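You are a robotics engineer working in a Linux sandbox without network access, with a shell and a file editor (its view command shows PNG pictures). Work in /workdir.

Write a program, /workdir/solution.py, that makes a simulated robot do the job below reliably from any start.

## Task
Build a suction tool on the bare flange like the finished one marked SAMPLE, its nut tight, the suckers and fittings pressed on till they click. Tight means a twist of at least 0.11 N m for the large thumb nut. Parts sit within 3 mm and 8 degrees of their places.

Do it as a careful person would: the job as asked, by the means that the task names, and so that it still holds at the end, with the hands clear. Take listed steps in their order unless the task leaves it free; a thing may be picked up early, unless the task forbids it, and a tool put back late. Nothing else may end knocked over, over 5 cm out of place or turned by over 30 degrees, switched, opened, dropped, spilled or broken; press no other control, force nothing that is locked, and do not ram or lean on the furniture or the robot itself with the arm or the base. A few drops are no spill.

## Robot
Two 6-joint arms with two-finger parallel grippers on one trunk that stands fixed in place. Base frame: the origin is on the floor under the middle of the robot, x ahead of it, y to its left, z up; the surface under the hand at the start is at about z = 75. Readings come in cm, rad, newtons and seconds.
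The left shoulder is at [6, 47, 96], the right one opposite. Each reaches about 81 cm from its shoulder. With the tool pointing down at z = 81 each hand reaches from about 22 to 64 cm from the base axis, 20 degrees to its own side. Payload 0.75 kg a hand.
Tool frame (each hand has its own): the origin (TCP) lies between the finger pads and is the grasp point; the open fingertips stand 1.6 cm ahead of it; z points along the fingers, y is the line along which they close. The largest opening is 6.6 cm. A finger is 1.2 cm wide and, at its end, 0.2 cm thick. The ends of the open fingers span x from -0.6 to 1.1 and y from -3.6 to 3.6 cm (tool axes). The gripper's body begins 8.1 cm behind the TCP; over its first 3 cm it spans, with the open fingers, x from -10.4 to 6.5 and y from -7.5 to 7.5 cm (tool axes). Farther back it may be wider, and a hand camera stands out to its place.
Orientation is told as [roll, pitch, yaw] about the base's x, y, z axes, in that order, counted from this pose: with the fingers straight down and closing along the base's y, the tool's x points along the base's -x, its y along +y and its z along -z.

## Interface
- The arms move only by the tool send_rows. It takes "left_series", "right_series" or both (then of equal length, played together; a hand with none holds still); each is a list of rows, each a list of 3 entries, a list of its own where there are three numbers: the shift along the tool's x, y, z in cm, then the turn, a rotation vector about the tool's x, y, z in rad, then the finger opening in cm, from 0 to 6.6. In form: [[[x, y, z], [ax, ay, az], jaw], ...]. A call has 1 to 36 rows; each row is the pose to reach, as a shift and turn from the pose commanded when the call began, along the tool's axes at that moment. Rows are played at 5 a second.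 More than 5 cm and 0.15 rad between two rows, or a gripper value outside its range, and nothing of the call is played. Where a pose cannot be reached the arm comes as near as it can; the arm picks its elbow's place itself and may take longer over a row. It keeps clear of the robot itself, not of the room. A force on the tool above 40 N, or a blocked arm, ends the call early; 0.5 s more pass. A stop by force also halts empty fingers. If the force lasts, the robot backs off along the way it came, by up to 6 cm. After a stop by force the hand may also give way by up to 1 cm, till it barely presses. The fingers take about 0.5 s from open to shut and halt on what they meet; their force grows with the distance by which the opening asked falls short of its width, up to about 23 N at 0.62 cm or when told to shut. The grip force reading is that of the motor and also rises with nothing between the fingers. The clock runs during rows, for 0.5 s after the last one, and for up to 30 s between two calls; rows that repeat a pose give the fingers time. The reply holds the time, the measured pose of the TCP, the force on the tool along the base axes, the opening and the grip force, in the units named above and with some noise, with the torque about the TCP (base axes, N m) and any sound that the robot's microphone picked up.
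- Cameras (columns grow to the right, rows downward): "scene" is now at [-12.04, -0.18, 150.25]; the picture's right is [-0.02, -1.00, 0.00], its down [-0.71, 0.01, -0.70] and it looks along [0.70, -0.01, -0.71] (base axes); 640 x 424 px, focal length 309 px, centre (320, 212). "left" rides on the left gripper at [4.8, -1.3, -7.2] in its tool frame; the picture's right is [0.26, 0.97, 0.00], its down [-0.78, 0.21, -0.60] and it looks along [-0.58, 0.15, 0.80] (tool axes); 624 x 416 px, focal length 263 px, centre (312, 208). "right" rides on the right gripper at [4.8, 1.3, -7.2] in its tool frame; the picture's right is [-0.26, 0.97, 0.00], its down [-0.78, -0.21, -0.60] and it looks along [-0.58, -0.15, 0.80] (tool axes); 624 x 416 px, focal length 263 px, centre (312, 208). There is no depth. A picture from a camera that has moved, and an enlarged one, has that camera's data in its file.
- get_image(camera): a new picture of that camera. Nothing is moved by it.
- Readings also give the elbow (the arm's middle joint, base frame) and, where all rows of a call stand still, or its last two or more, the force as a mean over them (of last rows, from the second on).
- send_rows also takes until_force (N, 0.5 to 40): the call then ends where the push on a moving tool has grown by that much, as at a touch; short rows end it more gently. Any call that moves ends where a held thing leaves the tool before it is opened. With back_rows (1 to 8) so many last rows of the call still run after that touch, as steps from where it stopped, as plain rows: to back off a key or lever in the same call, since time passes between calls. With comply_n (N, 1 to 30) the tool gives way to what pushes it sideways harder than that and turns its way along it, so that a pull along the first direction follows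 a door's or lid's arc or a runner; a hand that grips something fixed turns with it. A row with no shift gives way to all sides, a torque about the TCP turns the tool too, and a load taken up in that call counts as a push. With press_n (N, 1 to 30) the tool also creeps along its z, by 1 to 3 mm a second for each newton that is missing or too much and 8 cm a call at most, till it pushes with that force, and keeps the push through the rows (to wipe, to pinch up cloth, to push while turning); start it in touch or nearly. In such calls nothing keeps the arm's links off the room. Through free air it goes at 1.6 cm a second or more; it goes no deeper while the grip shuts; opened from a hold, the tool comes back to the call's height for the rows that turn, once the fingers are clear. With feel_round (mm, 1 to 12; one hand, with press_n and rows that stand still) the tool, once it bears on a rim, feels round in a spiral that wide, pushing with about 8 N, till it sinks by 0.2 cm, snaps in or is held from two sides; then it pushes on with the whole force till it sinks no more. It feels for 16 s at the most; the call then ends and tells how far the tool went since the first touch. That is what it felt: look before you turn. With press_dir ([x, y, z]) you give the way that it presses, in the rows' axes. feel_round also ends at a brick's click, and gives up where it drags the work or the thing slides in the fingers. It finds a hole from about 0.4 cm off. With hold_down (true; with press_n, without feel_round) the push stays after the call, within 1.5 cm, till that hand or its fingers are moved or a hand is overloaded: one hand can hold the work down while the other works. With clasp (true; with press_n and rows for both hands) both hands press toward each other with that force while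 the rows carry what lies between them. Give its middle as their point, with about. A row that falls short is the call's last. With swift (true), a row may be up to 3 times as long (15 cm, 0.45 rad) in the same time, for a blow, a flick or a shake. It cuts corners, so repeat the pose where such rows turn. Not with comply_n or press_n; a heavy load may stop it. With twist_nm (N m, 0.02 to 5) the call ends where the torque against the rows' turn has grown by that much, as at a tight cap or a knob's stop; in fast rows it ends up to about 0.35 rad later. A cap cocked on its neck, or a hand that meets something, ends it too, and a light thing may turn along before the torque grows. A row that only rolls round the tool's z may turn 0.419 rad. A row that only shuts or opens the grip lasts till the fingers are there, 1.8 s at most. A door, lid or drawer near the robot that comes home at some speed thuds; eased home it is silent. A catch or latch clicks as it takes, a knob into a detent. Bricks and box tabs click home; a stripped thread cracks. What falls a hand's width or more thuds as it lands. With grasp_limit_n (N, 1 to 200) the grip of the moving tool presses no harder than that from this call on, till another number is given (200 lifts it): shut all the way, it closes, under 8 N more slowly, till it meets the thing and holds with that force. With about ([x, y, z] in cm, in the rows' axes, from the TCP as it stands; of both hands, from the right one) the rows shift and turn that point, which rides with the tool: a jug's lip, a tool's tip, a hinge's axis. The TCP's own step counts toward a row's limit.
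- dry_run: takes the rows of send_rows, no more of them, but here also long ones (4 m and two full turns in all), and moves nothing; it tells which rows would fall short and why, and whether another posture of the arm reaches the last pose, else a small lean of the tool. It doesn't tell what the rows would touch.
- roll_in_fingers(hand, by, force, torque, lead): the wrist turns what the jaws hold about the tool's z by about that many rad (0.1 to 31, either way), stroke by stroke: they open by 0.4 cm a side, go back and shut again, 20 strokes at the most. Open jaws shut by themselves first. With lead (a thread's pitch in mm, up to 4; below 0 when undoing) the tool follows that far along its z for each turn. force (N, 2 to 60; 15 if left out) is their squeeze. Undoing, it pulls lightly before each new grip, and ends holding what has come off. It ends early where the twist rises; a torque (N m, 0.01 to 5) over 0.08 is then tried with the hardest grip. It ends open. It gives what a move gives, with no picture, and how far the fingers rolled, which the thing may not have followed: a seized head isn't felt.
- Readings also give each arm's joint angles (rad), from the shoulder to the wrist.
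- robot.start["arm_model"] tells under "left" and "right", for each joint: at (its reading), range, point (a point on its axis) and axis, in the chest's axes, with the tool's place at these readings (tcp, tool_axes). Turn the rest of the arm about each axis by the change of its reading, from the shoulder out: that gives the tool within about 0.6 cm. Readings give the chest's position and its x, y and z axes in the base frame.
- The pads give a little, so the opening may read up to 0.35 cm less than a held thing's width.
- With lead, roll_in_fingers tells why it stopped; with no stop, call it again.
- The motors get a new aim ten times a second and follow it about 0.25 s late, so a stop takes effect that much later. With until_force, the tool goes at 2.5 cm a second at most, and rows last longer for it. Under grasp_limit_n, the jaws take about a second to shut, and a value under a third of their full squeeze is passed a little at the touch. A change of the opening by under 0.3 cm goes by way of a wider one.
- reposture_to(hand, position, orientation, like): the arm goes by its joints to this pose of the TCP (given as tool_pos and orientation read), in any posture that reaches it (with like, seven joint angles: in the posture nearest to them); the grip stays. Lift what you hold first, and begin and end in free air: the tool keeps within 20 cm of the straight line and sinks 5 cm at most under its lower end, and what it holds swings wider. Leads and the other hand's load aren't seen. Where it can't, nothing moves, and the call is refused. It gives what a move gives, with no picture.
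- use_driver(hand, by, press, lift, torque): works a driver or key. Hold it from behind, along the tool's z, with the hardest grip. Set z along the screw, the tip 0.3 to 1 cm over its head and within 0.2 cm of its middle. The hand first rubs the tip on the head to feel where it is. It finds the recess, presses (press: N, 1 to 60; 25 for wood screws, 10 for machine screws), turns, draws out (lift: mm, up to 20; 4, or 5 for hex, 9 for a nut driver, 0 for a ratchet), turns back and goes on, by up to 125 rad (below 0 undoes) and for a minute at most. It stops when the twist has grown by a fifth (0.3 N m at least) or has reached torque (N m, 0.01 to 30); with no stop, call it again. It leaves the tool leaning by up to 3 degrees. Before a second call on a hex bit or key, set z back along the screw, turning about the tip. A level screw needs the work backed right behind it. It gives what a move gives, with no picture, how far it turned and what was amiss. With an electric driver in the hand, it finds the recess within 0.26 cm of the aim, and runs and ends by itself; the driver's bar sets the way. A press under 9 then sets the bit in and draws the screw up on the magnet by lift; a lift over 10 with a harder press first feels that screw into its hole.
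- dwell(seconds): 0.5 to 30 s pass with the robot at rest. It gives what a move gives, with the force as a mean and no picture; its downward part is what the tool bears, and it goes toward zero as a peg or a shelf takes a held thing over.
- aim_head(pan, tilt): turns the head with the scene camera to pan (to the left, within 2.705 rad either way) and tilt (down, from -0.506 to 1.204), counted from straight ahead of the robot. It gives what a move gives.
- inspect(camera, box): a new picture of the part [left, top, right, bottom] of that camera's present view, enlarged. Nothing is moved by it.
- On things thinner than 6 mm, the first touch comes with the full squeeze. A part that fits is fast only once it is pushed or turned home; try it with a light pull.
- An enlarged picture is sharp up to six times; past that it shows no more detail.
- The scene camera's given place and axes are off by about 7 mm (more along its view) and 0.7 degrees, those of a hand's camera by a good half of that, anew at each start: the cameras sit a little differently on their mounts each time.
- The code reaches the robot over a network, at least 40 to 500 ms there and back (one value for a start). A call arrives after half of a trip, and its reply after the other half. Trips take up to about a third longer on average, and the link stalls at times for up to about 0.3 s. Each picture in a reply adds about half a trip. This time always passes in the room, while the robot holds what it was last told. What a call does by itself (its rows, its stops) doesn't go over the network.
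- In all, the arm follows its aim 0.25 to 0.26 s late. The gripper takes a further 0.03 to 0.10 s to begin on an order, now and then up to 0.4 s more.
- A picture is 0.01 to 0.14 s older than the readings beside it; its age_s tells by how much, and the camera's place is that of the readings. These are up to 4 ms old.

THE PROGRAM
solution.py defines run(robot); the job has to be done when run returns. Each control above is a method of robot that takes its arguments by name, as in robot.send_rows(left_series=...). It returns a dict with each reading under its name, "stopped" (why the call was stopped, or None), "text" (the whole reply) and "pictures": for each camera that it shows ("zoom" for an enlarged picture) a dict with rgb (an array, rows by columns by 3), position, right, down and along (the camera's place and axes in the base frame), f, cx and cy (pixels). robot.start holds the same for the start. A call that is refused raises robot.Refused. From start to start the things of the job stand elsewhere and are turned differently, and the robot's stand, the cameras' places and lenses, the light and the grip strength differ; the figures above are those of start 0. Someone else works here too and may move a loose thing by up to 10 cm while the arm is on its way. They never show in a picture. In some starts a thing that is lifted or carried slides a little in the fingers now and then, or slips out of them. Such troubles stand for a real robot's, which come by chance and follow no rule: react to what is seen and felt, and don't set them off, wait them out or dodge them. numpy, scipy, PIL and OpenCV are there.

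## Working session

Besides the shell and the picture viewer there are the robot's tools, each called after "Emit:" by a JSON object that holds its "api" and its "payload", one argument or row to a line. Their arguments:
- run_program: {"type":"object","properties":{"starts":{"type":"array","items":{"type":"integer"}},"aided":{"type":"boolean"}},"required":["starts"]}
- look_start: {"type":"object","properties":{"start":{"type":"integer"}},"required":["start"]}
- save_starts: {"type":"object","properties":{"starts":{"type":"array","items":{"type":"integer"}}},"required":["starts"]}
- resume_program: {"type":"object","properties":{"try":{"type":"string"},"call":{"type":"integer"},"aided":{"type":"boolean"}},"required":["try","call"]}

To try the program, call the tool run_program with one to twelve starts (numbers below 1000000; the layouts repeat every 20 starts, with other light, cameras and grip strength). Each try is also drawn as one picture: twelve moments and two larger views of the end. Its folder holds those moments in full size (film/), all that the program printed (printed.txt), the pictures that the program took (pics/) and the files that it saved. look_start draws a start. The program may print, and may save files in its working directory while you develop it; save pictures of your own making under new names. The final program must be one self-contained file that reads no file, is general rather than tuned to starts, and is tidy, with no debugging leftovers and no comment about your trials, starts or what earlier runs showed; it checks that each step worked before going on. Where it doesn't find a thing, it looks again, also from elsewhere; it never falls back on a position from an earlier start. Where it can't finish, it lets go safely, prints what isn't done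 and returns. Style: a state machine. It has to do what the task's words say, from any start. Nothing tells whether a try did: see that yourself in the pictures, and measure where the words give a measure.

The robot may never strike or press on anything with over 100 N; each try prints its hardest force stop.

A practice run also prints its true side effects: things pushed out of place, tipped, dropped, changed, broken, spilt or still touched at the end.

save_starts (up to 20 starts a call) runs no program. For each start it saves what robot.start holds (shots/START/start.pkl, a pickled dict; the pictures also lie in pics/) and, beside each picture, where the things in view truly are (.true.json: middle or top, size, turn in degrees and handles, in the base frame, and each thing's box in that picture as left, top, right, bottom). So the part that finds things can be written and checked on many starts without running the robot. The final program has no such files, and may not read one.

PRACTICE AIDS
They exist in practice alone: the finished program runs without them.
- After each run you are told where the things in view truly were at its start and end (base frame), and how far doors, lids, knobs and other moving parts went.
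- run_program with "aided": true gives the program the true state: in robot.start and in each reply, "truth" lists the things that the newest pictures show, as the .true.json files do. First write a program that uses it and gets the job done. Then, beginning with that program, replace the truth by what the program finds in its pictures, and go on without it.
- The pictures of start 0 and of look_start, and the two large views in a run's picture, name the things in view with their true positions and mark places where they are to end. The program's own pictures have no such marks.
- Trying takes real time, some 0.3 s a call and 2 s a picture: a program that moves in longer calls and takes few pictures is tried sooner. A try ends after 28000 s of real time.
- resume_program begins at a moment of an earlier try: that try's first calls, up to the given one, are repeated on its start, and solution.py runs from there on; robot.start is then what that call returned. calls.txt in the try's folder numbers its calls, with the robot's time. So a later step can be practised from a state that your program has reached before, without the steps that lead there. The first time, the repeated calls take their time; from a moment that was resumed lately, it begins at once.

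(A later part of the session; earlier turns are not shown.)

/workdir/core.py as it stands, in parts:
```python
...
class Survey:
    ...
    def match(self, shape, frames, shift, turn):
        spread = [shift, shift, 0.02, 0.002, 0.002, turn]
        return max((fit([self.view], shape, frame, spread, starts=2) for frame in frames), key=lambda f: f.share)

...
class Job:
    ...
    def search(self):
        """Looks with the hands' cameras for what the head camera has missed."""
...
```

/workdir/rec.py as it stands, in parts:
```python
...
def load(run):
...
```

```bash
cd /workdir && cat lg.sh sm.py tr.py scen.py resume.py rec.py; python sm.py 019 | cut -c1-260 | head -90
```

```text
#!/bin/bash
# lg.sh run from to : dev log between two calls
awk -v a=$2 -v b=$3 '{if($1=="==")n=$4; else if($2+0>0&&$2==int($2))n=$2; if(n>=a&&n<=b)print}' /workdir/runs/$1/dev.txt | grep -v "lined\|stock" | sed 's/TRUE//g;s/  */ /g' | cut -c1-${4:-200}
import sys,glob,re
for d in sorted(sum([glob.glob(f'/workdir/runs/{a}*') for a in sys.argv[1:]],[])):
    out=[]; w=0; L=open(d+'/dev.txt').read().split('\n'); ns=0; tw=""
    for l in L:
        m=re.match(r'== (SEAT|PUT_DOWN|TIP_BACK) call (\d+).* (left|right) (\w+).* cost (\S+) lean (\d+)',l)
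        if m: out.append(' %s:%s%s%s(%.0f/%s)'%(m[2],m[3][0].upper(),m[4][:3],dict(S='',P='>',T='^')[m[1][0]],abs(float(m[5])),m[6]))
        if 'wiggle' in l: out.append('w')
        if 'stroke' in l: ns+=1
        if ' nip ' in l: tw+=' '+l.split()[2]
        if l.startswith('PRINT') and 'is built' not in l: out.append('\n   '+l[6:130]+'\n   ')
        if '!!' in l and "{'heard': 'snap'}" not in l: out.append('\n   '+l.strip()[:170]+'\n   ')
        if l.startswith('Traceback'): out.append(' CRASH')
        if l.startswith('END'): out.append((' nut %d/%s '%(ns,tw) if ns else ' ')+l)
    print(d.split('/')[-1],''.join(out).replace('\n   \n','\n'))
import rec,sys,numpy as np
d,a,b,side=sys.argv[1:5]; L=rec.load('runs/'+d)
for i in range(int(a),int(b)+1):
    n,k,r=L[i]
    print(i,n[:4],len(k.get(side+'_series',[])),*[r.get(side+'_'+x,'') for x in('tool_pos','force','gripper_width')],r.get('heard',''),[(t['centre'],t['tilt'],t['yaw']) for t in r.get('truth',[]) if any(w in t['name'] for w in sys.argv[5:])])
"""dev only: drops the parts on purpose, then runs the job"""
from dev import *
def go(robot,n):
    rng=np.random.default_rng(n); j=Job(robot); j.survey()
    if j.bench.missing: j.search()
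    j.calibrate(); j.calibrate()
    for t in sorted(j.bench.loose,key=lambda t:t.position[1]):
        try:
            p=Planner(j.bench,j.hands,t); spots=list(j.bench.free_spots(t,j.bench.flange.frame,3))
            j.transfer=min([p.to_frame(f) for f in spots if f[0,3]>29]+[p.to_frame(t.frame)],key=lambda x:x.cost)
            if j.transfer.cost>5: continue
            j.pick(); h=j.hand; j.travel(h,j.goal(rng.uniform(3,7)))
            f=h.frame; tip=apply(f,FINGERTIP); axis=level(h.toward(tip)) if t.kind.round else j.held_frame[:3,0]
            gs=[tool_at(tip,rot(axis*a)@f[:3,:3]) for a in rng.uniform(.2,.5)*rng.permutation([1,-1])]
            g=min(gs,key=lambda g:float(h.strain(g))>1e3)
            if h.strain(g)<1e3: h.move(g)
            h.set_jaw(t.kind.width+1.5,t.kind.width+1.5,6); j.holding=False; h.look(); h.set_jaw(6); log('DROP',N[0],tr(t.kind.name,tip))
            t.frame=j.transfer.end
        except Setback as e: log('DROPFAIL',e); j.recover()
    j.run()
from dev import *
import dev
def go(robot,now):
    j=resumed(robot,now,'012_start0','348_tighten')
    for h in j.hands:
        h.__dict__.pop('lead',None); h.load=0.
    h=j.hand=j.hands[0]; r=robot.dwell(seconds=.5)
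    for k in j.hands: k.read(r); k.restart_command()
    h.jaw=4.45; fl=j.bench.flange; fl.frame=on_bench([34.56,4.46],np.radians(-106.3))
    def steps(by,n,tag):
        out=[]
        for k in range(n):
            h.play([h.command@pose(axes=rot(by*UP))]); t=[h.twist]
            h.play([h.command]); t.append(h.twist)
            out.append('%.3f:%.2f'%(h.rolled,np.mean(t)))
        h.look(); h.play([h.command]); log(tag,'Fz',h.push,h.opening,*out,tr('thumb nut'),tr('flange'))
    def regrip(x,z,roll=0):
        if h.jaw==0: h.let_go(4.45)
        h.roll_to(roll)
        j.sight(fl,.25)
        goal=tool_at(apply(fl.frame,z*UP),tool_axes(h.toward(fl.position)-roll),np.array([x,0,1.53]))
        h.move(goal,stride=.4); h.line_up(apply(goal,FINGERTIP),goal,.1); h.grip(NUT)
    def profile(tag,pics):
        out=[]
        for k in range(28):
            h.play([h.command@pose(axes=rot(a*UP)) for a in(.1,.17,.19,.2)]); t=h.twist; x=''
            if pics and k>12:
                h.look(); h.play([h.command]); t=(t+h.twist)/2
                n,f=[next(t['yaw'] for t in TRUTH if w in t['name']) for w in('nut','flange')]; x='(%d,%d)'%((n-f+180)%360-180,f)
            out.append('%.1f:%.2f%s'%(h.rolled,t,x))
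        log(tag,h.push,*out)
    profile('free',0); regrip(.2,6.6,-2.8); h.relax(4); profile('grip',1)
    regrip(.36,6.55,-2.8); h.relax(4); steps(.06,10,'again')
"""dev only: records every call of a try, for offline study"""
import pickle,glob,os,time,numpy as np,cv2
class Rec:
    def __init__(s,robot):
        s._r=robot; s.start=robot.start; s.Refused=robot.Refused
        s.f=open('log.pkl','wb'); s._put('start',{},robot.start)
    def _put(s,name,kw,r):
        r=dict(r); r['pictures']={c:{k:v for k,v in p.items() if k!='rgb'} for c,p in r.get('pictures',{}).items()}
        pickle.dump((name,kw,r),s.f); s.f.flush()
    def note(s,**kw):
        pickle.dump(('note',kw,{'pictures':{}}),s.f); s.f.flush()
    def __getattr__(s,name):
        def f(**kw):
            try: r=getattr(s._r,name)(**kw)
            except s.Refused as e:
                s._put(name,kw,{'refused':str(e)}); raise
            s._put(name,kw,r); return r
        return f
class Pic(dict):
    def __missing__(s,k):
        if k=='rgb': return np.ascontiguousarray(cv2.imread(s['file'])[...,::-1])
        raise KeyError(k)
def folder(run):
    return glob.glob(f'/workdir/runs/{int(run):03d}_*')[0] if str(run).isdigit() else run
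def load(run):
    d=folder(run); out=[]
    with open(d+'/log.pkl','rb') as f:
        while True:
            try: out.append(pickle.load(f))
            except EOFError: break
    files=sorted(glob.glob(d+'/pics/*.png'),key=lambda x:int(os.path.basename(x).split('_')[0]))
    by={}
    for x in files: by.setdefault(os.path.basename(x)[:-4].split('_')[1],[]).append(x)
    for c in by:
        users=[r for n,kw,r in out if c in r['pictures']]
        fs=by[c][len(by[c])-len(users):]
        for r,x in zip(users,fs): r['pictures'][c]=Pic(r['pictures'][c],file=x)
    return out
019_start10  44:Rwhi>(0/0) 62:Lfla>(0/7)
   75 PICK: the hose fitting is not where it was seen -0.00/131 -0.00/111
   102 SEARCH: the hose fitting is nowhere to be seen 
   129 SEARCH: the hose fitting is nowhere to be seen 
   156 SEARCH: the hose fitting is nowhere to be seen 
   183 SEARCH: the hose fitting is nowhere to be seen 
   210 SEARCH: the hose fitting is nowhere to be seen 
   211 Not done: hose fitting in AIR IN, silencer in VENT, red collar on the post, black cross arm on the post, white cross arm
    END call 211 t 399.5 real 477 pics 108 cpu 52 MB 235
019_start11  44:Rhos>(7/7) 62:Lhos(1/7) 87:Lsuc>(0/0) 105:Rsil(1/1) 131:Lred(1/7) 159:Lbla(1/0)w 197:Lbla(1/2) 229:Lbla(1/1) 262:Lbla(10/2) 295:Lbla(9/3)w 333:Lbla(8/2) 367:Lbla(1/1)wwwwww 431:Lbla(3/20)w 464:Lbla(7/1)w 505:Lbla(7/2) 536:Lbla(1/1) 567:Lbla(1/1
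019_start12  46:Lfla>(0/7) 64:Rhos(0/1) 88:Rsil(0/7)w 116:Lred(1/2)w 145:Lbla>(0/7) 162:Lbla(1/1)w 203:Rwhi(2/0)w 243:Lthu(0/1) 409:Rsuc(1/15) 439:Lsuc(0/2) 463:Lsuc(0/1) 490:Rsuc(0/2) nut 7/ 0.19 END call 512 t 739.6 real 1074 pics 171 cpu 61 MB 232
019_start13  44:Rsuc>(0/8) 61:Rsuc>(3/2) 78:Rfla>(0/7) 97:Lhos(0/8) 122:Rsil(1/1) 148:Lred(1/7) 174:Lbla(1/1) 211:Rwhi(2/1)w
   241 PICK: the thumb nut is not where it was seen -0.00/92 -0.00/92
    261:Rthu(0/8) 426:Rsuc(1/15) 454:Lsuc(0/17)w
   494 SEAT: the sucker does not find its way on 
    504:Lsuc(1/23)
   517 SEAT: the sucker cannot be made out in the fingers 0.37/52 0.38/67
    527:Lsuc>(7/28)
   535 PUT_DOWN: the sucker is not where it was seen 0.02/108 0.08/133
    555:Lsuc(0/8) 578:Rsuc(0/6)w 608:Rsuc(0/1)
   640 SEAT: the sucker does not go home 
   !! 642 {'heard': 'pop'}
    650:Rsuc(0/3)
   667 SEAT: the sucker cannot be made out in the fingers 0.38/48 0.40/50
    677:Rsuc>(6/0)
   685 PUT_DOWN: the sucker is not where it was seen 0.33/46 0.38/47 0.23/94 0.22/94
    704:Lsuc(4/45)w nut 7/ 0.17 END call 738 t 1273.8 real 1816 pics 284 cpu 116 MB 239
019_start14  44:Rsuc>(0/8) 62:Lfla>(0/1) 81:Rhos(1/7) 106:Rsil(0/1) 130:Lred(2/29)ww 163:Lbla(1/2)w 197:Lwhi(2/17) 234:Rthu(0/8) 397:Lsuc(0/14)
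   426 SEAT: the sucker does not go home 
   !! 428 {'heard': 'pop'}
    436:Lsuc(5/9) 461:Rsuc(1/13)w 489:Lsuc(0/1) 515:Lsuc(0/2) nut 7/ 0.22 END call 533 t 897.2 real 1246 pics 188 cpu 65 MB 238
019_start15  45:Lsuc>(0/9) 62:Lhos>(0/0) 79:Lfla>(1/30) 96:Lhos(0/0) 120:Lsil(0/15) 144:Lred(1/2)w 176:Lbla(1/1) 212:Rwhi(1/0) 244:Rthu(6/14)w 404:Lsuc(0/15)wwwww
   447 SEAT: the sucker does not go home 
    474:Lsuc>(30/4)
   477 PUT_DOWN: something lies under the sucker 
   !! 489 {'heard': 'thud, thud, thud, thud'}
    507:Rsuc(5/0) 537:Lsuc(2/15) 567:Rsuc(1/9)ww
   606 SEARCH: the sucker is nowhere to be seen 
   626 PICK: the sucker is not where it was seen -0.00/72 -0.00/72
   646 PICK: the sucker is not where it was seen -0.00/72 -0.00/72
   666 PICK: the sucker is not where it was seen -0.00/72 -0.00/72
   686 PICK: the sucker is not where it was seen -0.00/71 -0.00/71
   706 PICK: the sucker is not where it was seen 0.03/83 0.02/57
   707 Not done: second sucker on the white arm 
    nut 7/ 0.19 END call 707 t 1507.6 real 2072 pics 278 cpu 360 MB 240
019_start9  44:Rsuc>(0/0) 62:Lfla>(0/1) 79:Lhos(0/15)w 107:Rsil(0/0)w 133:Lred(1/9)w 162:Lbla(8/15)w 200:Rwhi(10/0) 234:Lthu(0/3)w 400:Lsuc(0/14)w 429:Lsuc(0/1)www 469:Lsuc(0/2) 492:Rsuc(0/1) nut 7/ 0.22 END call 512 t 726.1 real 1084 pics 168 cpu 58 MB 232
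019_start900000 
   !! 77 {'heard': 'thud'}
   !! 91 {'heard': 'thud, thud'}
   207 SEARCH: the hose fitting is nowhere to be seen 
   234 SEARCH: the hose fitting is nowhere to be seen 
   261 SEARCH: the hose fitting is nowhere to be seen 
   288 SEARCH: the hose fitting is nowhere to be seen 
   315 SEARCH: the hose fitting is nowhere to be seen 
   342 SEARCH: the hose fitting is nowhere to be seen 
   369 SEARCH: the hose fitting is nowhere to be seen 
   370 Not done: hose fitting in AIR IN, silencer in VENT, red collar on the post, black cross arm on the post, white cross arm
    END call 370 t 676.9 real 922 pics 166 cpu 102 MB 252
019_start900002  202:Lwhi>(0/0) 219:Lfla>(0/1) 237:Rhos>(0/16) 257:Rhos(7/45)wwww
   !! 284 {'heard': 'pop'}
   !! 285 {'right hand out of reach, approached as far as the arm can': "row 2 (row 2: the arm would meet the robot's body; short by 0.3 cm and 0.035 rad)"}
   !! 288 {'right hand out of reach, approached as far as the arm can': "row 1 (row 1: the arm would meet the robot's body; short by 0.6 cm and 0.052 rad)"}
   !! 289 {'right hand out of reach, approached as far as the arm can': "row 1 (row 1: the arm would meet the robot's body; short by 0.5 cm and 0.052 rad)"}
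   !! 290 {'right hand out of reach, approached as far as the arm can': "row 1 (row 1: the arm would meet the robot's body; short by 0.6 cm and 0.052 rad)"}
   ww
   !! 295 {'right hand out of reach, approached as far as the arm can': "row 4 (row 4: the arm would meet the robot's body; short by 0.5 cm and 0.017 rad)"}
   w
   !! 297 {'right hand out of reach, approached as far as the arm can': "row 4 (row 4: the arm would meet the robot's body; short by 0.4 cm and 0.017 rad)"}
   www
   310 SEAT: the hose fitting does not find its way on 
    320:Rhos>(16/45)
   324 PUT_DOWN: something lies under the hose fitting 
    334:Rhos>(8/37) 352:Lhos(0/0)w 378:Lsil(7/51)wwwwwww 432:Lred(4/45) 458:Lbla(1/1)ww 498:Lwhi(1/0) 533:Rthu(0/8)
   705 PICK: the sucker is not where it was seen 0.20/139 0.31/143
   715 PLAN: no hand can move the sucker 
   724 PLAN: no hand can move the sucker 
   733 PLAN: no hand can move the sucker 
   745 PICK: the sucker is not where it was seen 0.21/142 0.30/144
   755 PLAN: no hand can move the sucker 
   764 PLAN: no hand can move the sucker 
   773 PLAN: no hand can move the sucker 
   773 Not done: first sucker on the black arm, second sucker on the black arm, first sucker on the white arm, second sucker on
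    nut 7/ 0.2 END call 773 t 1144.2 real 1545 pics 268 cpu 157 MB 242
019_start900007 
   205 SEARCH: the hose fitting is nowhere to be seen 
   232 SEARCH: the hose fitting is nowhere to be seen 
   259 SEARCH: the hose fitting is nowhere to be seen 
   286 SEARCH: the hose fitting is nowhere to be seen 
   313 SEARCH: the hose fitting is nowhere to be seen 
   340 SEARCH: the hose fitting is nowhere to be seen 
```

```bash
cd /workdir && ./lg.sh 019_start11 159 262 230; echo; ./lg.sh 019_start14 397 460 230
```

```text
== SEAT call 159 t 242.2 real 314 left black cross arm cost 1.1 lean 0 head 68 [39.29 20.3 76.71] -> [28.61 5.17 78.91] black cross arm on the post
 seat 162 held 0.59/258 0.58/258 [0.31 0.04 1.33] [ 1.4 -0. ] w2.52 | fl 0.92/148 err [-0.06 0.03 6.08] [-0.8 -0.6 0.1] Fz -0.4 bla [28.8, 4.8] z85.2 tilt1 yaw7.0 fla [28.9, 4.8] z75.0 tilt0 yaw-173.0
 seat 165 held 0.58/259 0.58/258 [0.23 0.04 1.35] [1.1 0. ] w2.52 | fl 0.91/136 err [0.11 0.03 4.19] [ 0.3 0.5 -0.3] Fz 1.2 bla [28.9, 4.8] z83.2 tilt2 yaw7.0 fla [28.9, 4.8] z75.0 tilt0 yaw-173.0
 seat 172 held 0.59/258 0.59/258 [0.3 0.04 1.33] [ 1.6 -0.2] w2.52 | fl 0.89/150 err [ 0.08 -0.08 3.39] [0. 0.9 0.2] Fz 0.6 bla [28.9, 4.6] z82.3 tilt2 yaw7.0 fla [28.9, 4.8] z75.0 tilt0 yaw-173.0
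 seat 175 held 0.57/257 0.57/258 [0.31 0.04 1.33] [ 1.5 -0.1] w2.52 | fl 0.86/195 err [ 0.05 -0.03 2.61] [-0.1 -0.6 0.1] Fz 0.1 bla [28.9, 4.8] z81.4 tilt2 yaw7.0 fla [28.9, 4.8] z75.0 tilt0 yaw-173.0
 wiggle 177 0.2 [ 0.21 -0.13 1.9 ] Fz 5.8
 seat 181 held 0.55/259 0.57/275 [0.05 0.04 1.42] [0.4 0.4] w2.52 | fl 0.77/240 err [0.3 0.04 1.35] [ 0.8 -0.5 -0.1] Fz 1.2 bla [28.9, 4.9] z80.3 tilt2 yaw7.0 fla [28.8, 4.9] z75.0 tilt0 yaw-172.0
 seat 184 held 0.55/291 0.54/278 [-0.03 0.03 1.44] [-0. 0.9] w2.52 | fl 0.81/297 err [ 0.39 -0.01 -0.11] [ 1.6 0.4 -0.2] Fz 1.7 bla [28.9, 4.9] z79.0 tilt2 yaw7.0 fla [28.8, 4.9] z75.0 tilt0 yaw-173.0
 release 184 [ 0.39 -0.01 -0.11] [ 1.6 0.4 -0.2] Fz 1.7
== CHECK call 187 t 275.1 real 373 
 sight 188 flange 0.57/546 [28.58 5.13 75.05] [ -0.28 -0.02 -172.43] fla [28.8, 4.9] z75.0 tilt0 yaw-173.0
 onflange black cross arm 0.78/138 0.49/139 [ 0. -0.06 -0.42] [-0.34 0.64 -0.29]
== PICK call 188 t 275.1 real 374 left black cross arm cost 2.2 lean 1 head 68 [28.56 5.19 78.53] -> [28.56 5.13 78.95] black cross arm on the post
 sight 190 black 0.56/220 [28.57 5.19 78.51] [ 0.13 -0.6 7.3 ] bla [28.8, 4.9] z79.0 tilt0 yaw7.0
 sight 192 black 0.59/237 [28.59 5.22 78.55] [ 0.1 -0.59 7.33] bla [28.8, 4.9] z79.0 tilt0 yaw7.0
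 held 0.56/267 0.57/266 [0.12 0.04 1.23] [1.9 0.8] w2.52 Fz -5.2
== SEAT call 197 t 286.7 real 391 left black cross arm cost 1.1 lean 2 head 68 [28.54 5.26 80.12] -> [28.56 5.13 78.95] black cross arm on the post
 seat 200 held 0.57/269 0.57/269 [0.15 0.05 1.19] [1.7 0.9] w2.52 | fl 0.95/116 err [ 0.13 -0.04 6.31] [0.1 0.1 0.3] Fz -4.2 bla [28.8, 4.9] z85.4 tilt1 yaw8.0 fla [28.8, 5.0] z75.0 tilt0 yaw-173.0
 seat 203 held 0.59/266 0.59/266 [0.22 0.04 1.25] [1. 0.6] w2.52 | fl 0.78/150 err [0.04 0.11 4.2 ] [ 0.9 -0.3 0.1] Fz 2.5 bla [28.8, 5.0] z83.3 tilt1 yaw7.0 fla [28.8, 5.0] z75.0 tilt0 yaw-173.0
 seat 207 held 0.58/265 0.58/266 [0.23 0.05 1.17] [2.1 0.5] w2.52 | fl 0.84/159 err [ 0.07 -0.03 3.54] [-0.5 -0.8 -0.1] Fz 1.6 bla [28.8, 5.0] z82.4 tilt1 yaw7.0 fla [28.8, 5.0] z75.0 tilt0 yaw-173.0
 seat 210 held 0.58/266 0.59/265 [0.22 0.05 1.17] [2.2 0.5] w2.52 | fl 0.83/204 err [-0.06 0.03 2.27] [-0.1 0.2 -0.1] Fz 1.4 bla [28.7, 5.0] z81.2 tilt2 yaw7.0 fla [28.8, 5.0] z75.0 tilt0 yaw-173.0
 seat 213 held 0.56/263 0.55/262 [0.15 0.05 1.22] [2.1 0.6] w2.52 | fl 0.81/222 err [ 0.08 -0.05 1.64] [ 0. 0.6 -0.1] Fz 3.8 bla [28.8, 4.9] z80.7 tilt2 yaw7.0 fla [28.8, 5.0] z75.0 tilt0 yaw-173.0
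 seat 216 held 0.53/303 0.53/305 [-0.11 0.04 1.28] [0.6 1.7] w2.52 | fl 0.79/294 err [ 0.39 -0.02 -0.07] [1.5 1.5 0. ] Fz 1.9 bla [28.8, 5.0] z79.0 tilt2 yaw7.0 fla [28.8, 5.0] z75.0 tilt0 yaw-173.0
 release 216 [ 0.39 -0.02 -0.07] [1.5 1.5 0. ] Fz 1.9
== CHECK call 219 t 307.3 real 429 
 sight 220 flange 0.54/549 [28.55 5.23 75.08] [ -0.24 0.01 -172.61] fla [28.8, 5.0] z75.0 tilt0 yaw-173.0
 onflange black cross arm 0.74/138 0.46/127 [-0.01 -0.03 -0.37] [-0.4 -0.15 0.08]
== PICK call 220 t 307.3 real 431 left black cross arm cost 2.2 lean 0 head 68 [28.54 5.26 78.61] -> [28.53 5.23 78.98] black cross arm on the post
 sight 222 black 0.57/257 [28.92 5.28 78.56] [0.17 0.27 7.51] bla [28.8, 5.0] z79.0 tilt0 yaw7.0
 sight 224 black 0.62/253 [28.95 5.36 78.58] [0.13 0.28 7.52] bla [28.8, 5.0] z79.0 tilt0 yaw7.0
 held 0.62/265 0.63/260 [0.29 0.03 1.28] [0.8 0.9] w2.55 Fz -4.8
== SEAT call 229 t 319.7 real 449 left black cross arm cost 1.1 lean 1 head 68 [28.94 5.45 80.14] -> [28.53 5.23 78.98] black cross arm on the post
 seat 232 held 0.60/262 0.61/254 [0.58 0.03 1.19] [2. 0.4] w2.55 | fl 0.96/131 err [-0.12 -0.15 6.39] [-1.3 -0.5 -0.2] Fz -3.9 bla [28.5, 4.9] z85.6 tilt1 yaw7.0 fla [28.8, 5.1] z75.0 tilt0 yaw-172.0
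 seat 235 held 0.61/254 0.61/254 [0.55 0.04 1.21] [2. 0.3] w2.55 | fl 0.91/133 err [ 0.04 -0.04 4.17] [-0. 0.3 -0.2] Fz 1.3 bla [28.7, 5.0] z83.2 tilt1 yaw7.0 fla [28.8, 5.1] z75.0 tilt0 yaw-172.0
 seat 238 held 0.60/262 0.59/254 [0.37 0.03 1.25] [1.2 0.9] w2.55 | fl 0.85/147 err [ 0.22 -0. 3.2 ] [ 0.9 0.9 -0.2] Fz 1.0 bla [28.7, 5.0] z82.3 tilt1 yaw7.0 fla [28.8, 5.1] z75.0 tilt0 yaw-172.0
 seat 241 held 0.59/260 0.60/250 [0.64 0.03 1.19] [2.7 0. ] w2.55 | fl 0.79/195 err [-0.25 -0. 2.5 ] [-1.3 -1.2 -0.1] Fz 2.2 bla [28.4, 5.0] z81.6 tilt1 yaw7.0 fla [28.8, 5.1] z75.0 tilt0 yaw-172.0
 seat 246 held 0.60/254 0.60/261 [0.34 0.03 1.27] [1. 1.] w2.55 | fl 0.73/224 err [ 0.37 -0.01 1.45] [-0.5 -0.5 0.2] Fz 1.7 bla [28.7, 5.1] z80.6 tilt1 yaw8.0 fla [28.8, 5.1] z75.0 tilt0 yaw-172.0
 seat 249 held 0.59/265 0.58/265 [0.3 0.03 1.29] [0.8 0.9] w2.55 | fl 0.76/276 err [ 0.39 0.01 -0.08] [-0.3 -0.5 0.2] Fz 2.0 bla [28.7, 5.1] z79.1 tilt1 yaw8.0 fla [28.8, 5.1] z75.0 tilt0 yaw-172.0
 release 249 [ 0.39 0.01 -0.08] [-0.3 -0.5 0.2] Fz 2.0
== CHECK call 252 t 341.1 real 489 
 sight 253 flange 0.55/518 [28.5 5.38 75.05] [ -0.27 -0.04 -172.24] fla [28.8, 5.1] z75.0 tilt0 yaw-172.0
 onflange black cross arm 0.86/114 0.63/121 [-0. -0.02 -0.39] [-0.27 0.9 -0.16]
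== PICK call 253 t 341.1 real 490 left black cross arm cost 2.2 lean 1 head 69 [28.48 5.4 78.55] -> [28.48 5.38 78.95] black cross arm on the post
 sight 255 black 0.56/252 [28.86 5.44 78.54] [ 0.12 -0.84 7.6 ] bla [28.7, 5.1] z79.0 tilt0 yaw8.0
 sight 257 black 0.56/216 [28.91 5.46 78.55] [ 0.12 -0.85 7.67] bla [28.7, 5.1] z79.0 tilt0 yaw8.0
 held 0.56/272 0.57/266 [0.38 0.03 1.05] [0.7 2.1] w2.79 Fz -4.9
== SEAT call 262 t 353.0 real 505 left black cross arm cost 9.9 lean 2 head 69 [28.84 5.67 80.12] -> [28.48 5.38 78.95] black cross arm on the post

== SEAT call 397 t 678.5 real 903 left sucker cost 0.0 lean 14 head 22 [49.17 31.83 76.63] -> [26.8 6.29 81.35] second sucker on the white arm
 seat 400 held 0.86/102 [0.1 0.02 0.66] [-14.2 1.2] w2.38 | fl 0.65/643 0.61/251 err [0. 0.03 3.21] [ 0.5 0.1 -0. ] Fz 2.9 suc [28.1, 6.0] z84.6 tilt1 yaw14.0 fla [33.3, 3.7] z75.0 tilt0 yaw-114.0
 seat 403 held 0.87/102 [0.1 0.03 0.66] [-14.3 1.2] w2.38 | fl 0.67/619 0.61/188 err [-0. 0.14 1.27] [ 0.6 -0.1 0.1] Fz 2.8 suc [28.2, 6.0] z82.7 tilt1 yaw14.0 fla [33.3, 3.7] z75.0 tilt0 yaw-114.0
 seat 407 held 0.88/103 [0.11 0.02 0.64] [-14.4 1.2] w2.38 | fl 0.63/591 0.66/169 err [0.07 0.02 0.56] [ 1.5 0.5 -0.7] Fz 5.1 suc [28.1, 5.9] z81.9 tilt0 yaw13.0 fla [33.3, 3.7] z75.0 tilt0 yaw-114.0
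 seat 410 held 0.89/102 [0.1 0.02 0.65] [-14.4 1.2] w2.38 | fl 0.64/561 0.72/160 err [ 0.04 0.02 -0.01] [ 1.3 0.6 -1. ] Fz 7.2 suc [28.1, 5.9] z81.3 tilt0 yaw13.0 fla [33.3, 3.7] z75.0 tilt0 yaw-114.0
 seat 413 held 0.88/91 [0.09 0.03 0.64] [-13. 0.9] w2.38 | fl 0.64/560 0.67/162 err [ 0.08 0.03 -0.11] [ 0.8 0.3 -0.8] Fz 9.9 suc [28.0, 6.0] z81.1 tilt2 yaw13.0 fla [33.3, 3.7] z75.0 tilt0 yaw-114.0
 seat 416 held 0.83/91 [0.01 0.03 0.38] [-9.6 0.6] w2.32 | fl 0.64/502 0.68/159 err [ 0.02 0.03 -0.31] [-0.5 0.1 -0.5] Fz 13.9 suc [27.9, 6.1] z80.9 tilt5 yaw16.0 fla [33.2, 3.7] z75.0 tilt1 yaw-114.0
 seat 423 held 0.60/88 0.91/97 [-0.17 0.02 0.39] [-12. 1.3] w2.26 | fl 0.69/505 0.69/150 err [ 0.06 0.02 -0.02] [-0.3 -0.4 0.5] Fz 3.0 suc [28.0, 6.2] z81.2 tilt2 yaw17.0 fla [33.2, 3.7] z75.0 tilt0 yaw-114.0
 seat 426 held 0.90/81 [-0.27 0.02 0.25] [-8.9 0.9] w2.15 | fl 0.63/473 0.64/154 err [ 0.11 0.05 -0.24] [-1.6 -0.5 0.7] Fz 13.0 suc [27.9, 6.2] z80.9 tilt5 yaw21.0 fla [33.2, 3.8] z75.0 tilt1 yaw-114.0
PRINT 426 SEAT: the sucker does not go home 
== RECOVER call 426 t 715.0 real 974 
== SURVEY call 427 t 718.9 real 980 
 !! 428 {'heard': 'pop'}
== SEAT call 436 t 723.6 real 999 left sucker cost 5.1 lean 9 head -18 [36.02 23.94 81.46] -> [32.31 18.63 81.29] second sucker on the white arm
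 seat 439 held 0.91/90 [-0.24 0.03 0.2 ] [-12.5 0. ] w2.09 | fl 0.65/571 0.63/145 err [-0.02 0.19 3.63] [ 3.8 -1.2 0.7] Fz -1.1 suc [33.9, 18.4] z84.9 tilt4 yaw0.0 fla [34.7, 12.8] z75.0 tilt0 yaw-169.0
 seat 442 held 0.87/94 [-0.21 0.02 0.17] [-12.8 -0.1] w2.09 | fl 0.66/374 0.64/73 err [-0.17 -0.13 1.34] [-0.1 -0.1 -0.4] Fz 3.3 suc [33.5, 18.3] z82.7 tilt0 yaw-1.0 fla [34.7, 12.8] z75.0 tilt0 yaw-169.0
 seat 447 held 0.87/90 [-0.19 0.02 0.11] [-13.4 -0.2] w2.06 | fl 0.62/346 0.73/43 err [-0.01 0.02 0.45] [ 0.5 -0.8 0.9] Fz 5.3 suc [33.8, 18.4] z81.8 tilt0 yaw1.0 fla [34.7, 12.8] z75.0 tilt0 yaw-169.0
 !! 448 {'heard': 'snap'}
 release 448 [ 0.05 0.03 -0.04] [ 0.2 -0.9 0.8] Fz 8.2
== CHECK call 451 t 753.6 real 1046 
== PICK call 451 t 753.6 real 1046 right sucker cost 1.0 lean 15 head -2 [ 38.57 -10.31 74.85] -> [34.34 7.71 81.43] first sucker on the white arm
 sight 454 sucker 0.85/94 [ 38.59 -10.29 74.85] [ 0.12 0.13 44.9 ] suc [40.1, -10.5] z75.0 tilt0 yaw-172.0
 sight 456 sucker 0.83/99 [ 38.58 -10.29 74.85] [ 0.09 0.12 44.9 ] suc [40.1, -10.5] z75.0 tilt0 yaw-172.0
 held 0.81/101 [ 0.05 -0.04 0.68] [-14.1 0.1] w2.35 Fz -4.6
```

```bash
cd /workdir && python - <<'E'
import rec
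L=rec.load('runs/019_start14')
for i in range(403,430):
    n,k,r=L[i]
    t=r.get('text','')
    print(i,n,len(k.get('left_series',[])),r.get('clock'),r.get('left_force'),r.get('heard'),'snap' in t,[kk for kk in r if not kk.startswith(('left','right','chest','head'))])
print(L[410][2]['text'][:1500])
E
```

```text
403 inspect 0 None None None False ['stopped', 'text', '2.00 times; it has an f, cx and cy of its own', 'truth', 'pictures']
404 send_rows 2 690.5 [1.0, -2.4, 2.2] None False ['stopped', 'text', 'clock', 'truth', 'pictures']
405 send_rows 5 692.5 [-0.2, -0.2, 5.1] None False ['stopped', 'text', 'clock', 'truth', 'pictures']
406 inspect 0 None None None False ['stopped', 'text', '1.63 times; it has an f, cx and cy of its own', 'truth', 'pictures']
407 inspect 0 None None None False ['stopped', 'text', '1.94 times; it has an f, cx and cy of its own', 'truth', 'pictures']
408 send_rows 4 695.8 [1.7, -1.8, 7.2] None False ['stopped', 'text', 'clock', 'truth', 'pictures']
409 inspect 0 None None None False ['stopped', 'text', '1.63 times; it has an f, cx and cy of its own', 'truth', 'pictures']
410 inspect 0 None None None False ['stopped', 'text', '1.90 times; it has an f, cx and cy of its own', 'truth', 'pictures']
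411 send_rows 2 698.7 [2.8, -3.1, 9.9] None False ['stopped', 'text', 'clock', 'truth', 'pictures']
412 inspect 0 None None None False ['stopped', 'text', '1.63 times; it has an f, cx and cy of its own', 'truth', 'pictures']
413 inspect 0 None None None False ['stopped', 'text', '1.90 times; it has an f, cx and cy of its own', 'truth', 'pictures']
414 send_rows 2 701.6 [2.0, -0.5, 13.9] None False ['stopped', 'text', 'clock', 'truth', 'pictures']
415 inspect 0 None None None False ['stopped', 'text', '1.63 times; it has an f, cx and cy of its own', 'truth', 'pictures']
416 inspect 0 None None None False ['stopped', 'text', '1.90 times; it has an f, cx and cy of its own', 'truth', 'pictures']
417 send_rows 3 704.8 [2.0, -0.9, 1.8] None False ['stopped', 'text', 'clock', 'truth', 'pictures']
418 send_rows 4 706.8 [1.7, -3.4, 0.2] None False ['stopped', 'text', 'clock', 'truth', 'pictures']
419 send_rows 2 708.2 [1.0, -1.7, -2.8] None False ['stopped', 'text', 'clock', 'truth', 'pictures']
420 send_rows 6 710.6 [0.4, -1.8, -0.9] None False ['stopped', 'text', 'clock', 'truth', 'pictures']
421 send_rows 2 711.9 [1.0, -1.7, 3.0] None False ['stopped', 'text', 'clock', 'truth', 'pictures']
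422 inspect 0 None None None False ['stopped', 'text', '1.64 times; it has an f, cx and cy of its own', 'truth', 'pictures']
423 inspect 0 None None None False ['stopped', 'text', '1.90 times; it has an f, cx and cy of its own', 'truth', 'pictures']
424 send_rows 2 715.0 [1.8, -2.6, 13.0] None False ['stopped', 'text', 'clock', 'truth', 'pictures']
425 inspect 0 None None None False ['stopped', 'text', '1.62 times; it has an f, cx and cy of its own', 'truth', 'pictures']
426 inspect 0 None None None False ['stopped', 'text', '1.90 times; it has an f, cx and cy of its own', 'truth', 'pictures']
427 send_rows 6 718.9 [-0.3, -0.9, -9.7] None False ['stopped', 'text', 'clock', 'truth', 'pictures']
428 send_rows 12 722.2 [0.5, -1.0, 2.3] pop False ['stopped', 'text', 'clock', 'heard', 'truth', 'pictures']
429 aim_head 0 723.6 [0.8, -0.3, 2.4] None False ['stopped', 'text', 'clock', 'truth', 'pictures']
1.90 times; it has an f, cx and cy of its own
```

```bash
cd /workdir && cat > t17.py <<'E'
import glob,re,sys
for d in sorted(sum([glob.glob(f'runs/{a}*') for a in sys.argv[1:]],[])):
    cur=None; out=[]
    for l in open(d+'/dev.txt'):
        if l.startswith('=='):
            if cur: out.append(cur)
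            m=re.match(r'== SEAT call (\d+).* (hose|silencer|sucker).* lean (\d+)',l); cur=f'{m[1]}{m[2][:3]}/{m[3]}:' if m else None
        elif cur:
            m=re.search(r'seat \d+.*err \[(.*?)\].*Fz (\S+) TRUE \w+ \[.*?\] z(\S+)',l)
            if m and float(m[1].split()[2])<.7: cur+=' %.2f(%s)@%.0f'%(float(m[1].split()[2]),m[3][1:],float(m[2]))
            if 'snap' in l: cur+=' S'
            if 'wiggle' in l: cur+='w'
            if 'release' in l: cur+='%.0f'%float(l.split()[-1])
    print(d[5:],' | '.join(out))
E
python t17.py 017 018 019
```

```text
017_start0 80hos/14: 0.51(6.4)@3 -0.01(5.8)@7 0.01(5.8)@13 0.00(5.8)@16 -0.01(5.8)@21 -0.01(5.8)@27 | 117hos/15: 0.25(6.1)@2 0.00(5.8)@6 -0.00(5.8)@11 0.02(5.8)@17 0.01(5.8)@21 0.01(5.8)@25 | 171hos/0: 0.37(6.2)@2 S9 | 198sil/0: 0.38(6.2)@2 S6 | 505suc/1: 0.52(1.8)@5 S7 | 530suc/14: 0.57(2.0)@4 0.15(1.6)@8w S5 | 560suc/7: 0.47(1.8)@7 S7 | 583suc/2: 0.41(2.0)@3 0.10(1.6)@5 S7
017_start6 44hos/0: 0.36(6.2)@2 S11 | 67sil/1:ww 0.47(6.3)@3 S5 | 343suc/6: 0.49(1.9)@6 S6 | 365suc/7: 0.56(2.1)@3 0.16(1.7)@7w S8 | 392suc/1:w 0.50(1.8)@4 S7 | 416suc/1: 0.53(1.9)@4 S6
017_start7 44hos/7: 0.41(6.2)@3 S7 | 81sil/49: | 94sil/49:
018_start1 63hos/0: 0.44(6.2)@1 S10 | 90sil/1: 0.31(6.1)@2 S11
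018_start2 81hos/15:w 0.40(6.2)@3 S6 | 109sil/7:w 0.10(5.9)@2 S7 | 383suc/8: 0.60(2.0)@3 0.16(1.5)@6w S7 | 412suc/7:w 0.45(1.7)@2 0.24(1.4)@9w S11 | 443suc/1:w 0.66(1.7)@4 0.54(1.7)@4 S7 | 479suc/2: 0.48(1.8)@3 0.03(1.3)@6 S10
018_start3 80hos/0:wwww 0.28(6.1)@2 S9 | 122sil/15: 0.48(6.3)@2 S10 | 431suc/10: 0.53(2.0)@2 0.03(1.5)@7 S9 | 457suc/7: 0.59(1.9)@4 S6 | 481suc/1: 0.51(1.9)@3 0.20(1.6)@7w S10 | 512suc/1:w 0.47(1.7)@5 S7
018_start4 62hos/7: 0.37(6.2)@2 S8 | 85sil/1: 0.27(6.1)@2 S8 | 348suc/1: 0.55(2.0)@3 0.06(1.5)@7 S7 | 374suc/1:w 0.46(1.8)@3 0.24(1.5)@8w S6 | 405suc/2: 0.40(1.9)@3 0.10(1.6)@6 S9 | 432suc/1: 0.55(2.0)@7 0.31(1.2)@8w -0.01(1.3)@11 S12
018_start5 63hos/0: 0.32(6.1)@2 S10 | 88sil/5:w 0.43(6.1)@2 S8 | 386suc/1:w 0.37(1.7)@4 S5 | 412suc/4:w 0.46(1.9)@3 0.20(1.5)@7w S5 | 442suc/1:w 0.61(2.0)@4w 0.50(1.8)@5 S7 | 479suc/2: 0.41(1.8)@4 S7
018_start8 81hos/0: | 94hos/0: 0.40(6.2)@2 S8 | 135sil/14:w 0.04(6.0)@2 S6 | 400suc/9: 0.62(1.9)@4 0.59(1.9)@7 0.15(1.5)@8w S6 | 438suc/1: 0.52(1.8)@4 S5 | 462suc/0: 0.53(1.9)@4 0.17(1.6)@8w S8 | 489suc/2: 0.46(1.9)@3 0.14(1.5)@7w S7
019_start10 
019_start11 62hos/7: 0.47(6.3)@2 S8 | 105sil/1: 0.18(6.1)@1 S8 | 837suc/0: 0.61(2.0)@4w 0.26(1.6)@6 0.09(1.4)@8 S8 | 877suc/1: 0.55(1.8)@4 0.03(1.3)@8 S10 | 904suc/7:w 0.58(1.9)@4 0.21(1.6)@8w S6 | 934suc/2: 0.43(1.8)@5 S6
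019_start12 64hos/1: 0.35(6.2)@3 S8 | 88sil/7:w 0.16(6.1)@0 S7 | 409suc/15: 0.42(1.8)@5 0.04(1.4)@7 S13 | 439suc/2: 0.51(1.8)@5 S7 | 463suc/1: 0.52(1.9)@4 0.03(1.4)@7 S10 | 490suc/2: 0.49(2.0)@4 -0.09(1.4)@7 S9
019_start13 97hos/8: 0.31(6.1)@2 S9 | 122sil/1: 0.39(6.3)@3 S8 | 426suc/15: 0.45(2.1)@2 -0.16(1.5)@6 S6 | 454suc/17: 0.62(1.9)@4 0.64(1.9)@4w 0.66(1.8)@5 0.63(1.9)@3 | 504suc/23: 0.34(2.1)@4 | 555suc/8: 0.60(1.8)@4 S7 | 578suc/6:w 0.31(1.7)@4 0.12(1.4)@7 S8 | 608suc/1: 0.43(1.9)@3 -0.01(1.3)@7 -0.19(1.2)@11 -0.25(1.0)@14 -0.14(1.2)@4 -0.30(1.0)@13 | 650suc/3: 0.24(1.9)@4 -1.09(1.6)@7 | 704suc/45: 0.46(1.8)@4 0.21(1.5)@8w -0.06(1.0)@8 -0.14(1.0)@11 S11
019_start14 81hos/7: 0.28(6.0)@2 S8 | 106sil/1: 0.45(6.3)@2 S8 | 397suc/14: 0.56(1.9)@5 -0.01(1.3)@7 -0.11(1.1)@10 -0.31(0.9)@14 -0.02(1.2)@3 -0.24(0.9)@13 | 436suc/9: 0.45(1.8)@5 S8 | 461suc/13: 0.43(1.8)@2 0.16(1.5)@7w S6 | 489suc/1: 0.51(1.9)@4 0.04(1.4)@7 S10 | 515suc/2: 0.58(1.8)@5 S8
019_start15 96hos/0: 0.36(6.2)@2 S7 | 120sil/15: 0.47(6.4)@4 S8 | 404suc/15: 0.63(1.9)@6 0.58(1.7)@5 0.27(1.2)@9w 0.25(0.9)@13w 0.22(0.8)@16w 0.23(0.6)@19w 0.60(0.2)@8w | 507suc/0: 0.46(1.9)@2 0.10(1.5)@7 S9 | 537suc/15: 0.52(1.8)@5 0.01(1.3)@7 S9 | 567suc/9:w 0.43(1.8)@2 0.22(1.5)@8w S5
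019_start9 79hos/15:w 0.13(6.0)@0 S9 | 107sil/0:w 0.17(6.0)@2 S6 | 400suc/14:w 0.52(1.8)@5 S8 | 429suc/1:w 0.69(2.0)@6w 0.58(1.7)@5 0.20(1.3)@6w S5 | 469suc/2: 0.53(1.8)@5 S8 | 492suc/1: 0.47(2.0)@4 -0.04(1.4)@6 S10
019_start900000 
019_start900002 257hos/45:w Swwwwwwwww | 352hos/0:w 0.39(6.2)@2 S9 | 378sil/51:www 0.68(6.5)@13wwww S -0.08(5.8)@22
019_start900007 
```

```bash
cd /workdir && ./lg.sh 019_start15 390 500 230; echo; ./lg.sh 019_start13 444 540 230
```

```text
 sight 393 flange 0.64/940 [33.26 3.37 75.03] [ -0.14 -0.32 151.31] fla [34.4, 3.0] z75.0 tilt0 yaw151.0
== PICK call 393 t 626.8 real 882 left sucker cost 1.8 lean 15 head 135 [52.13 34.89 75. ] -> [28.33 6.02 81.34] first sucker on the black arm
 sight 396 sucker 0.84/85 [51.74 34.99 74.97] [ 0.02 -0.01 120. ] suc [52.9, 34.7] z75.0 tilt0 yaw-171.0
 sight 398 sucker 0.81/97 [51.7 35.03 74.94] [ 0.04 -0. 120. ] suc [52.9, 34.7] z75.0 tilt0 yaw-171.0
 held 0.84/79 [0.34 0.01 0.7 ] [-14.6 0.4] w2.21 Fz -4.1
== SEAT call 404 t 652.4 real 908 left sucker cost 0.0 lean 15 head 17 [51.74 35. 76.73] -> [28.33 6.02 81.34] first sucker on the black arm
 seat 407 held 0.83/80 [0.4 0. 0.59] [-15. 0.1] w2.21 | fl 0.61/564 0.50/272 err [-0.11 -0.12 3.26] [ 0.5 -0.3 -0.6] Fz 1.0 suc [29.3, 5.7] z84.6 tilt1 yaw24.0 fla [34.4, 3.0] z75.0 tilt0 yaw151.0
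 seat 410 held 0.87/80 [ 0.41 -0. 0.57] [-15.1 0.1] w2.21 | fl 0.62/534 0.51/188 err [-0.07 -0.18 1.16] [ 0.5 -0. -0.2] Fz 1.9 suc [29.3, 5.6] z82.5 tilt0 yaw25.0 fla [34.4, 3.0] z75.0 tilt0 yaw151.0
 seat 417 held 0.81/92 [ 0.41 -0.01 0.52] [-17.9 0.2] w2.21 | fl 0.55/536 0.45/197 err [0.13 0.04 0.63] [ 4.1 -0. -0. ] Fz 6.2 suc [29.5, 5.6] z81.9 tilt2 yaw25.0 fla [34.4, 3.0] z75.0 tilt0 yaw151.0
 seat 420 held 0.91/94 [ 0.43 -0. 0.51] [-21.6 -0. ] w2.21 | fl 0.60/542 0.49/198 err [-0.07 -0.23 1.39] [ 2.4 -1.1 1.9] Fz -2.9 suc [29.4, 5.7] z82.7 tilt2 yaw25.0 fla [34.4, 3.0] z75.0 tilt0 yaw151.0
 seat 427 held 0.84/98 [ 0.44 -0. 0.43] [-26.3 -0.2] w2.21 | fl 0.63/532 0.47/173 err [-0.02 -0.03 0.58] [ 8.6 -2.1 -0.2] Fz 4.7 suc [29.5, 5.8] z81.7 tilt7 yaw22.0 fla [34.4, 3.0] z75.0 tilt0 yaw151.0
 seat 430 held 0.84/105 [0.43 0. 0.35] [-30.6 -0.2] w2.18 | fl 0.64/520 0.48/169 err [-0.03 0.04 0.27] [13.4 -1.8 -0.8] Fz 9.0 suc [29.5, 5.7] z81.2 tilt11 yaw22.0 fla [34.4, 3.0] z75.0 tilt0 yaw151.0
 wiggle 430 0.2 [0. 0.05 0.27] Fz 9.0
 seat 434 held 0.79/108 [0.37 0. 0.15] [-36.1 0.2] w2.14 | fl 0.61/507 0.45/162 err [-0.02 -0.04 0.25] [20.2 -2.1 0.1] Fz 12.8 suc [29.6, 5.7] z80.9 tilt18 yaw23.0 fla [34.4, 3.0] z75.0 tilt0 yaw151.0
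 wiggle 434 0.2 [-0.05 -0. 0.24] Fz 12.8
 seat 438 held 0.81/108 [ 0.32 0.02 -0.03] [-39.3 -1.8] w2.08 | fl 0.60/503 0.44/161 err [-0.05 0.06 0.22] [24.4 -3.9 0.1] Fz 16.2 suc [29.5, 5.7] z80.8 tilt23 yaw24.0 fla [34.3, 3.1] z75.0 tilt0 yaw150.0
 wiggle 438 0.2 [-0.01 0.08 0.21] Fz 16.2
 seat 442 held 0.74/107 [ 0.31 0.02 -0.22] [-44.5 -1.5] w2.06 | fl 0.59/522 0.43/164 err [-0.05 0.05 0.23] [31.3 -3. 1.1] Fz 18.7 suc [29.6, 5.6] z80.6 tilt31 yaw25.0 fla [34.3, 3.1] z75.0 tilt0 yaw150.0
 wiggle 442 0.2 [-0.01 0.08 0.23] Fz 18.7
 seat 446 held 0.24/105 0.75/110 [-0.15 0.01 -0.96] [-55.9 3.3] w1.93 | fl 0.14/454 0.55/476 0.45/193 err [0.09 0.04 0.6 ] [50.5 8.2 10.4] Fz 7.9 suc [29.1, 6.3] z80.2 tilt58 yaw33.0 fla [33.1, 3.5] z74.9 tilt2 yaw144.0
 wiggle 446 0.2 [ 0.04 -0.02 0.61] Fz 7.9
PRINT 447 SEAT: the sucker does not go home 
== RECOVER call 447 t 721.4 real 1060 
== SURVEY call 448 t 723.4 real 1065 
== SEARCH call 457 t 728.0 real 1088 
== PUT_DOWN call 474 t 815.6 real 1214 left sucker cost 30.4 lean 4 head 101 [34.74 23.85 83.7 ] -> [43.33 8.33 75.82] 
PRINT 477 PUT_DOWN: something lies under the sucker 
== RECOVER call 477 t 834.3 real 1232 
== SURVEY call 478 t 836.4 real 1237 
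== SEARCH call 488 t 847.3 real 1274 
 !! 489 {'heard': 'thud, thud, thud, thud'}
== PICK call 496 t 903.6 real 1344 right sucker cost 4.6 lean 0 head 2 [ 53.54 -22.33 75. ] -> [27.94 -0.59 81.31] first sucker on the white arm
 sight 499 sucker 0.86/79 [ 54.17 -22.8 74.95] [-0.01 -0.01 30. ] suc [55.0, -23.1] z75.0 tilt0 yaw173.0

== CHECK call 444 t 775.3 real 1009 
== PICK call 444 t 775.3 real 1009 left sucker cost 1.3 lean 15 head 7 [ 32.1 -10.66 75. ] -> [36.47 8.84 81.07] second sucker on the black arm
 sight 447 sucker 0.67/94 [ 32.69 -10.6 74.93] [ -0.06 0.01 -60. ] suc [30.8, -11.0] z75.0 tilt0 yaw-73.0
 sight 449 sucker 0.87/100 [ 32.75 -10.67 74.79] [ -0.07 -0.02 -60. ] suc [30.8, -11.0] z75.0 tilt0 yaw-73.0
 held 0.95/93 [0.22 0.03 0.58] [-16.6 -1.2] w2.20 Fz -4.0
== SEAT call 454 t 798.4 real 1034 left sucker cost 0.3 lean 17 head -75 [ 32.83 -10.76 76.24] -> [36.47 8.84 81.07] second sucker on the black arm
 seat 457 held 0.91/93 [0.27 0.02 0.54] [-16.9 -1. ] w2.23 | fl 0.65/623 0.62/172 err [0.11 0.15 2.97] [-0.1 -0.1 -0.3] Fz -2.5 suc [34.9, 8.8] z84.4 tilt0 yaw-151.0 fla [30.4, 5.5] z75.0 tilt0 yaw-143.0
 seat 460 held 0.94/93 [0.27 0.01 0.53] [-17. -1.] w2.23 | fl 0.65/553 0.62/111 err [0.11 0.05 1.18] [ 0.3 0.3 -0.5] Fz 1.2 suc [34.8, 8.9] z82.6 tilt0 yaw-151.0 fla [30.4, 5.5] z75.0 tilt0 yaw-143.0
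 seat 464 held 0.92/93 [0.27 0.01 0.51] [-18.3 -1. ] w2.23 | fl 0.64/513 0.63/85 err [0.01 0.03 0.62] [3.1 0.8 0.2] Fz 4.5 suc [34.9, 9.0] z81.9 tilt1 yaw-150.0 fla [30.4, 5.5] z75.0 tilt0 yaw-143.0
 seat 467 held 0.92/92 [0.27 0.01 0.51] [-18.3 -1. ] w2.20 | fl 0.63/564 0.62/120 err [0.12 0.04 1.27] [-0.9 -0.9 -0.9] Fz -2.7 suc [34.7, 8.9] z82.6 tilt2 yaw-150.0 fla [30.4, 5.5] z75.0 tilt0 yaw-143.0
 seat 472 held 0.92/95 [0.27 0.01 0.5 ] [-20. -1.] w2.23 | fl 0.66/530 0.61/87 err [-0. -0.01 0.64] [ 1.8 -0.4 0.3] Fz 3.5 suc [34.8, 9.1] z81.9 tilt0 yaw-148.0 fla [30.4, 5.6] z75.0 tilt0 yaw-143.0
 seat 475 held 0.91/95 [0.27 0.01 0.49] [-20.1 -1. ] w2.20 | fl 0.66/564 0.66/108 err [ 0.04 -0.2 1.03] [-0.4 1.2 0.4] Fz -4.1 suc [34.6, 9.2] z82.3 tilt2 yaw-149.0 fla [30.3, 5.6] z75.0 tilt0 yaw-143.0
 wiggle 480 0.2 [ 0.28 -0.09 0.7 ] Fz 3.7
 seat 484 held 0.93/95 [0.27 0.01 0.49] [-20.8 -0.8] w2.20 | fl 0.65/540 0.70/91 err [-0.01 0. 0.66] [ 1.1 -0. 1.3] Fz 4.7 suc [34.8, 9.2] z81.8 tilt1 yaw-149.0 fla [30.3, 5.7] z75.0 tilt0 yaw-142.0
 seat 487 held 0.89/95 [0.26 0.01 0.5 ] [-20.9 -0.9] w2.20 | fl 0.69/555 0.64/107 err [-0.02 0.05 0.95] [-1. 1. -1.3] Fz -4.3 suc [34.8, 9.2] z82.2 tilt2 yaw-150.0 fla [30.3, 5.7] z75.0 tilt0 yaw-142.0
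 seat 494 held 0.88/94 [0.25 0.01 0.5 ] [-22.2 -0.9] w2.20 | fl 0.64/551 0.67/94 err [0.03 0.01 0.63] [ 0.5 1.1 -0.9] Fz 2.7 suc [34.6, 9.4] z81.9 tilt2 yaw-148.0 fla [30.3, 5.7] z75.0 tilt0 yaw-142.0
PRINT 494 SEAT: the sucker does not find its way on 
== RECOVER call 494 t 850.6 real 1142 
== SURVEY call 495 t 854.5 real 1149 
== SEAT call 504 t 861.6 real 1170 left sucker cost 0.7 lean 23 head -74 [35. 24.15 81. ] -> [36.09 9.84 81.32] second sucker on the black arm
 seat 507 held 0.87/93 [0.22 0.02 0.56] [-22.4 -0.9] w2.20 | fl 0.60/656 0.66/177 err [ 0.01 -0.56 3.28] [ 0.2 -0.5 -2.4] Fz 0.8 suc [34.1, 9.7] z84.7 tilt0 yaw-149.0 fla [30.3, 5.7] z75.0 tilt0 yaw-141.0
 seat 510 held 0.74/90 [0.12 0.06 0.71] [-23.6 -1.2] w2.20 | fl 0.61/618 0.63/165 err [0.34 0.17 1.54] [ 1.4 -1. -0. ] Fz 1.4 suc [34.5, 9.1] z83.1 tilt1 yaw-147.0 fla [30.3, 5.7] z75.0 tilt0 yaw-141.0
 seat 515 held 0.43/79 0.51/84 [-0.34 0.27 1.21] [-27. -2.] w2.20 | fl 0.62/588 0.48/131 err [0.6 0.09 0.34] [ 7.5 -0.9 -0.1] Fz 3.6 suc [34.5, 9.6] z82.1 tilt1 yaw-147.0 fla [30.3, 5.7] z75.0 tilt0 yaw-141.0
PRINT 517 SEAT: the sucker cannot be made out in the fingers 0.37/52 0.38/67
== RECOVER call 517 t 888.8 real 1216 
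== SURVEY call 518 t 891.7 real 1222 
== PUT_DOWN call 527 t 898.7 real 1248 left sucker cost 7.1 lean 28 head -6 [35.59 24.53 80.3 ] -> [ 30.81 -11.27 75. ] 
 release 531 [ 2.17 0.69 -0.52] [ 5.6 -1.4 -0.2] Fz 2.4
PRINT 535 PUT_DOWN: the sucker is not where it was seen 0.02/108 0.08/133
== RECOVER call 535 t 922.0 real 1269 
== SURVEY call 536 t 925.0 real 1272 
```

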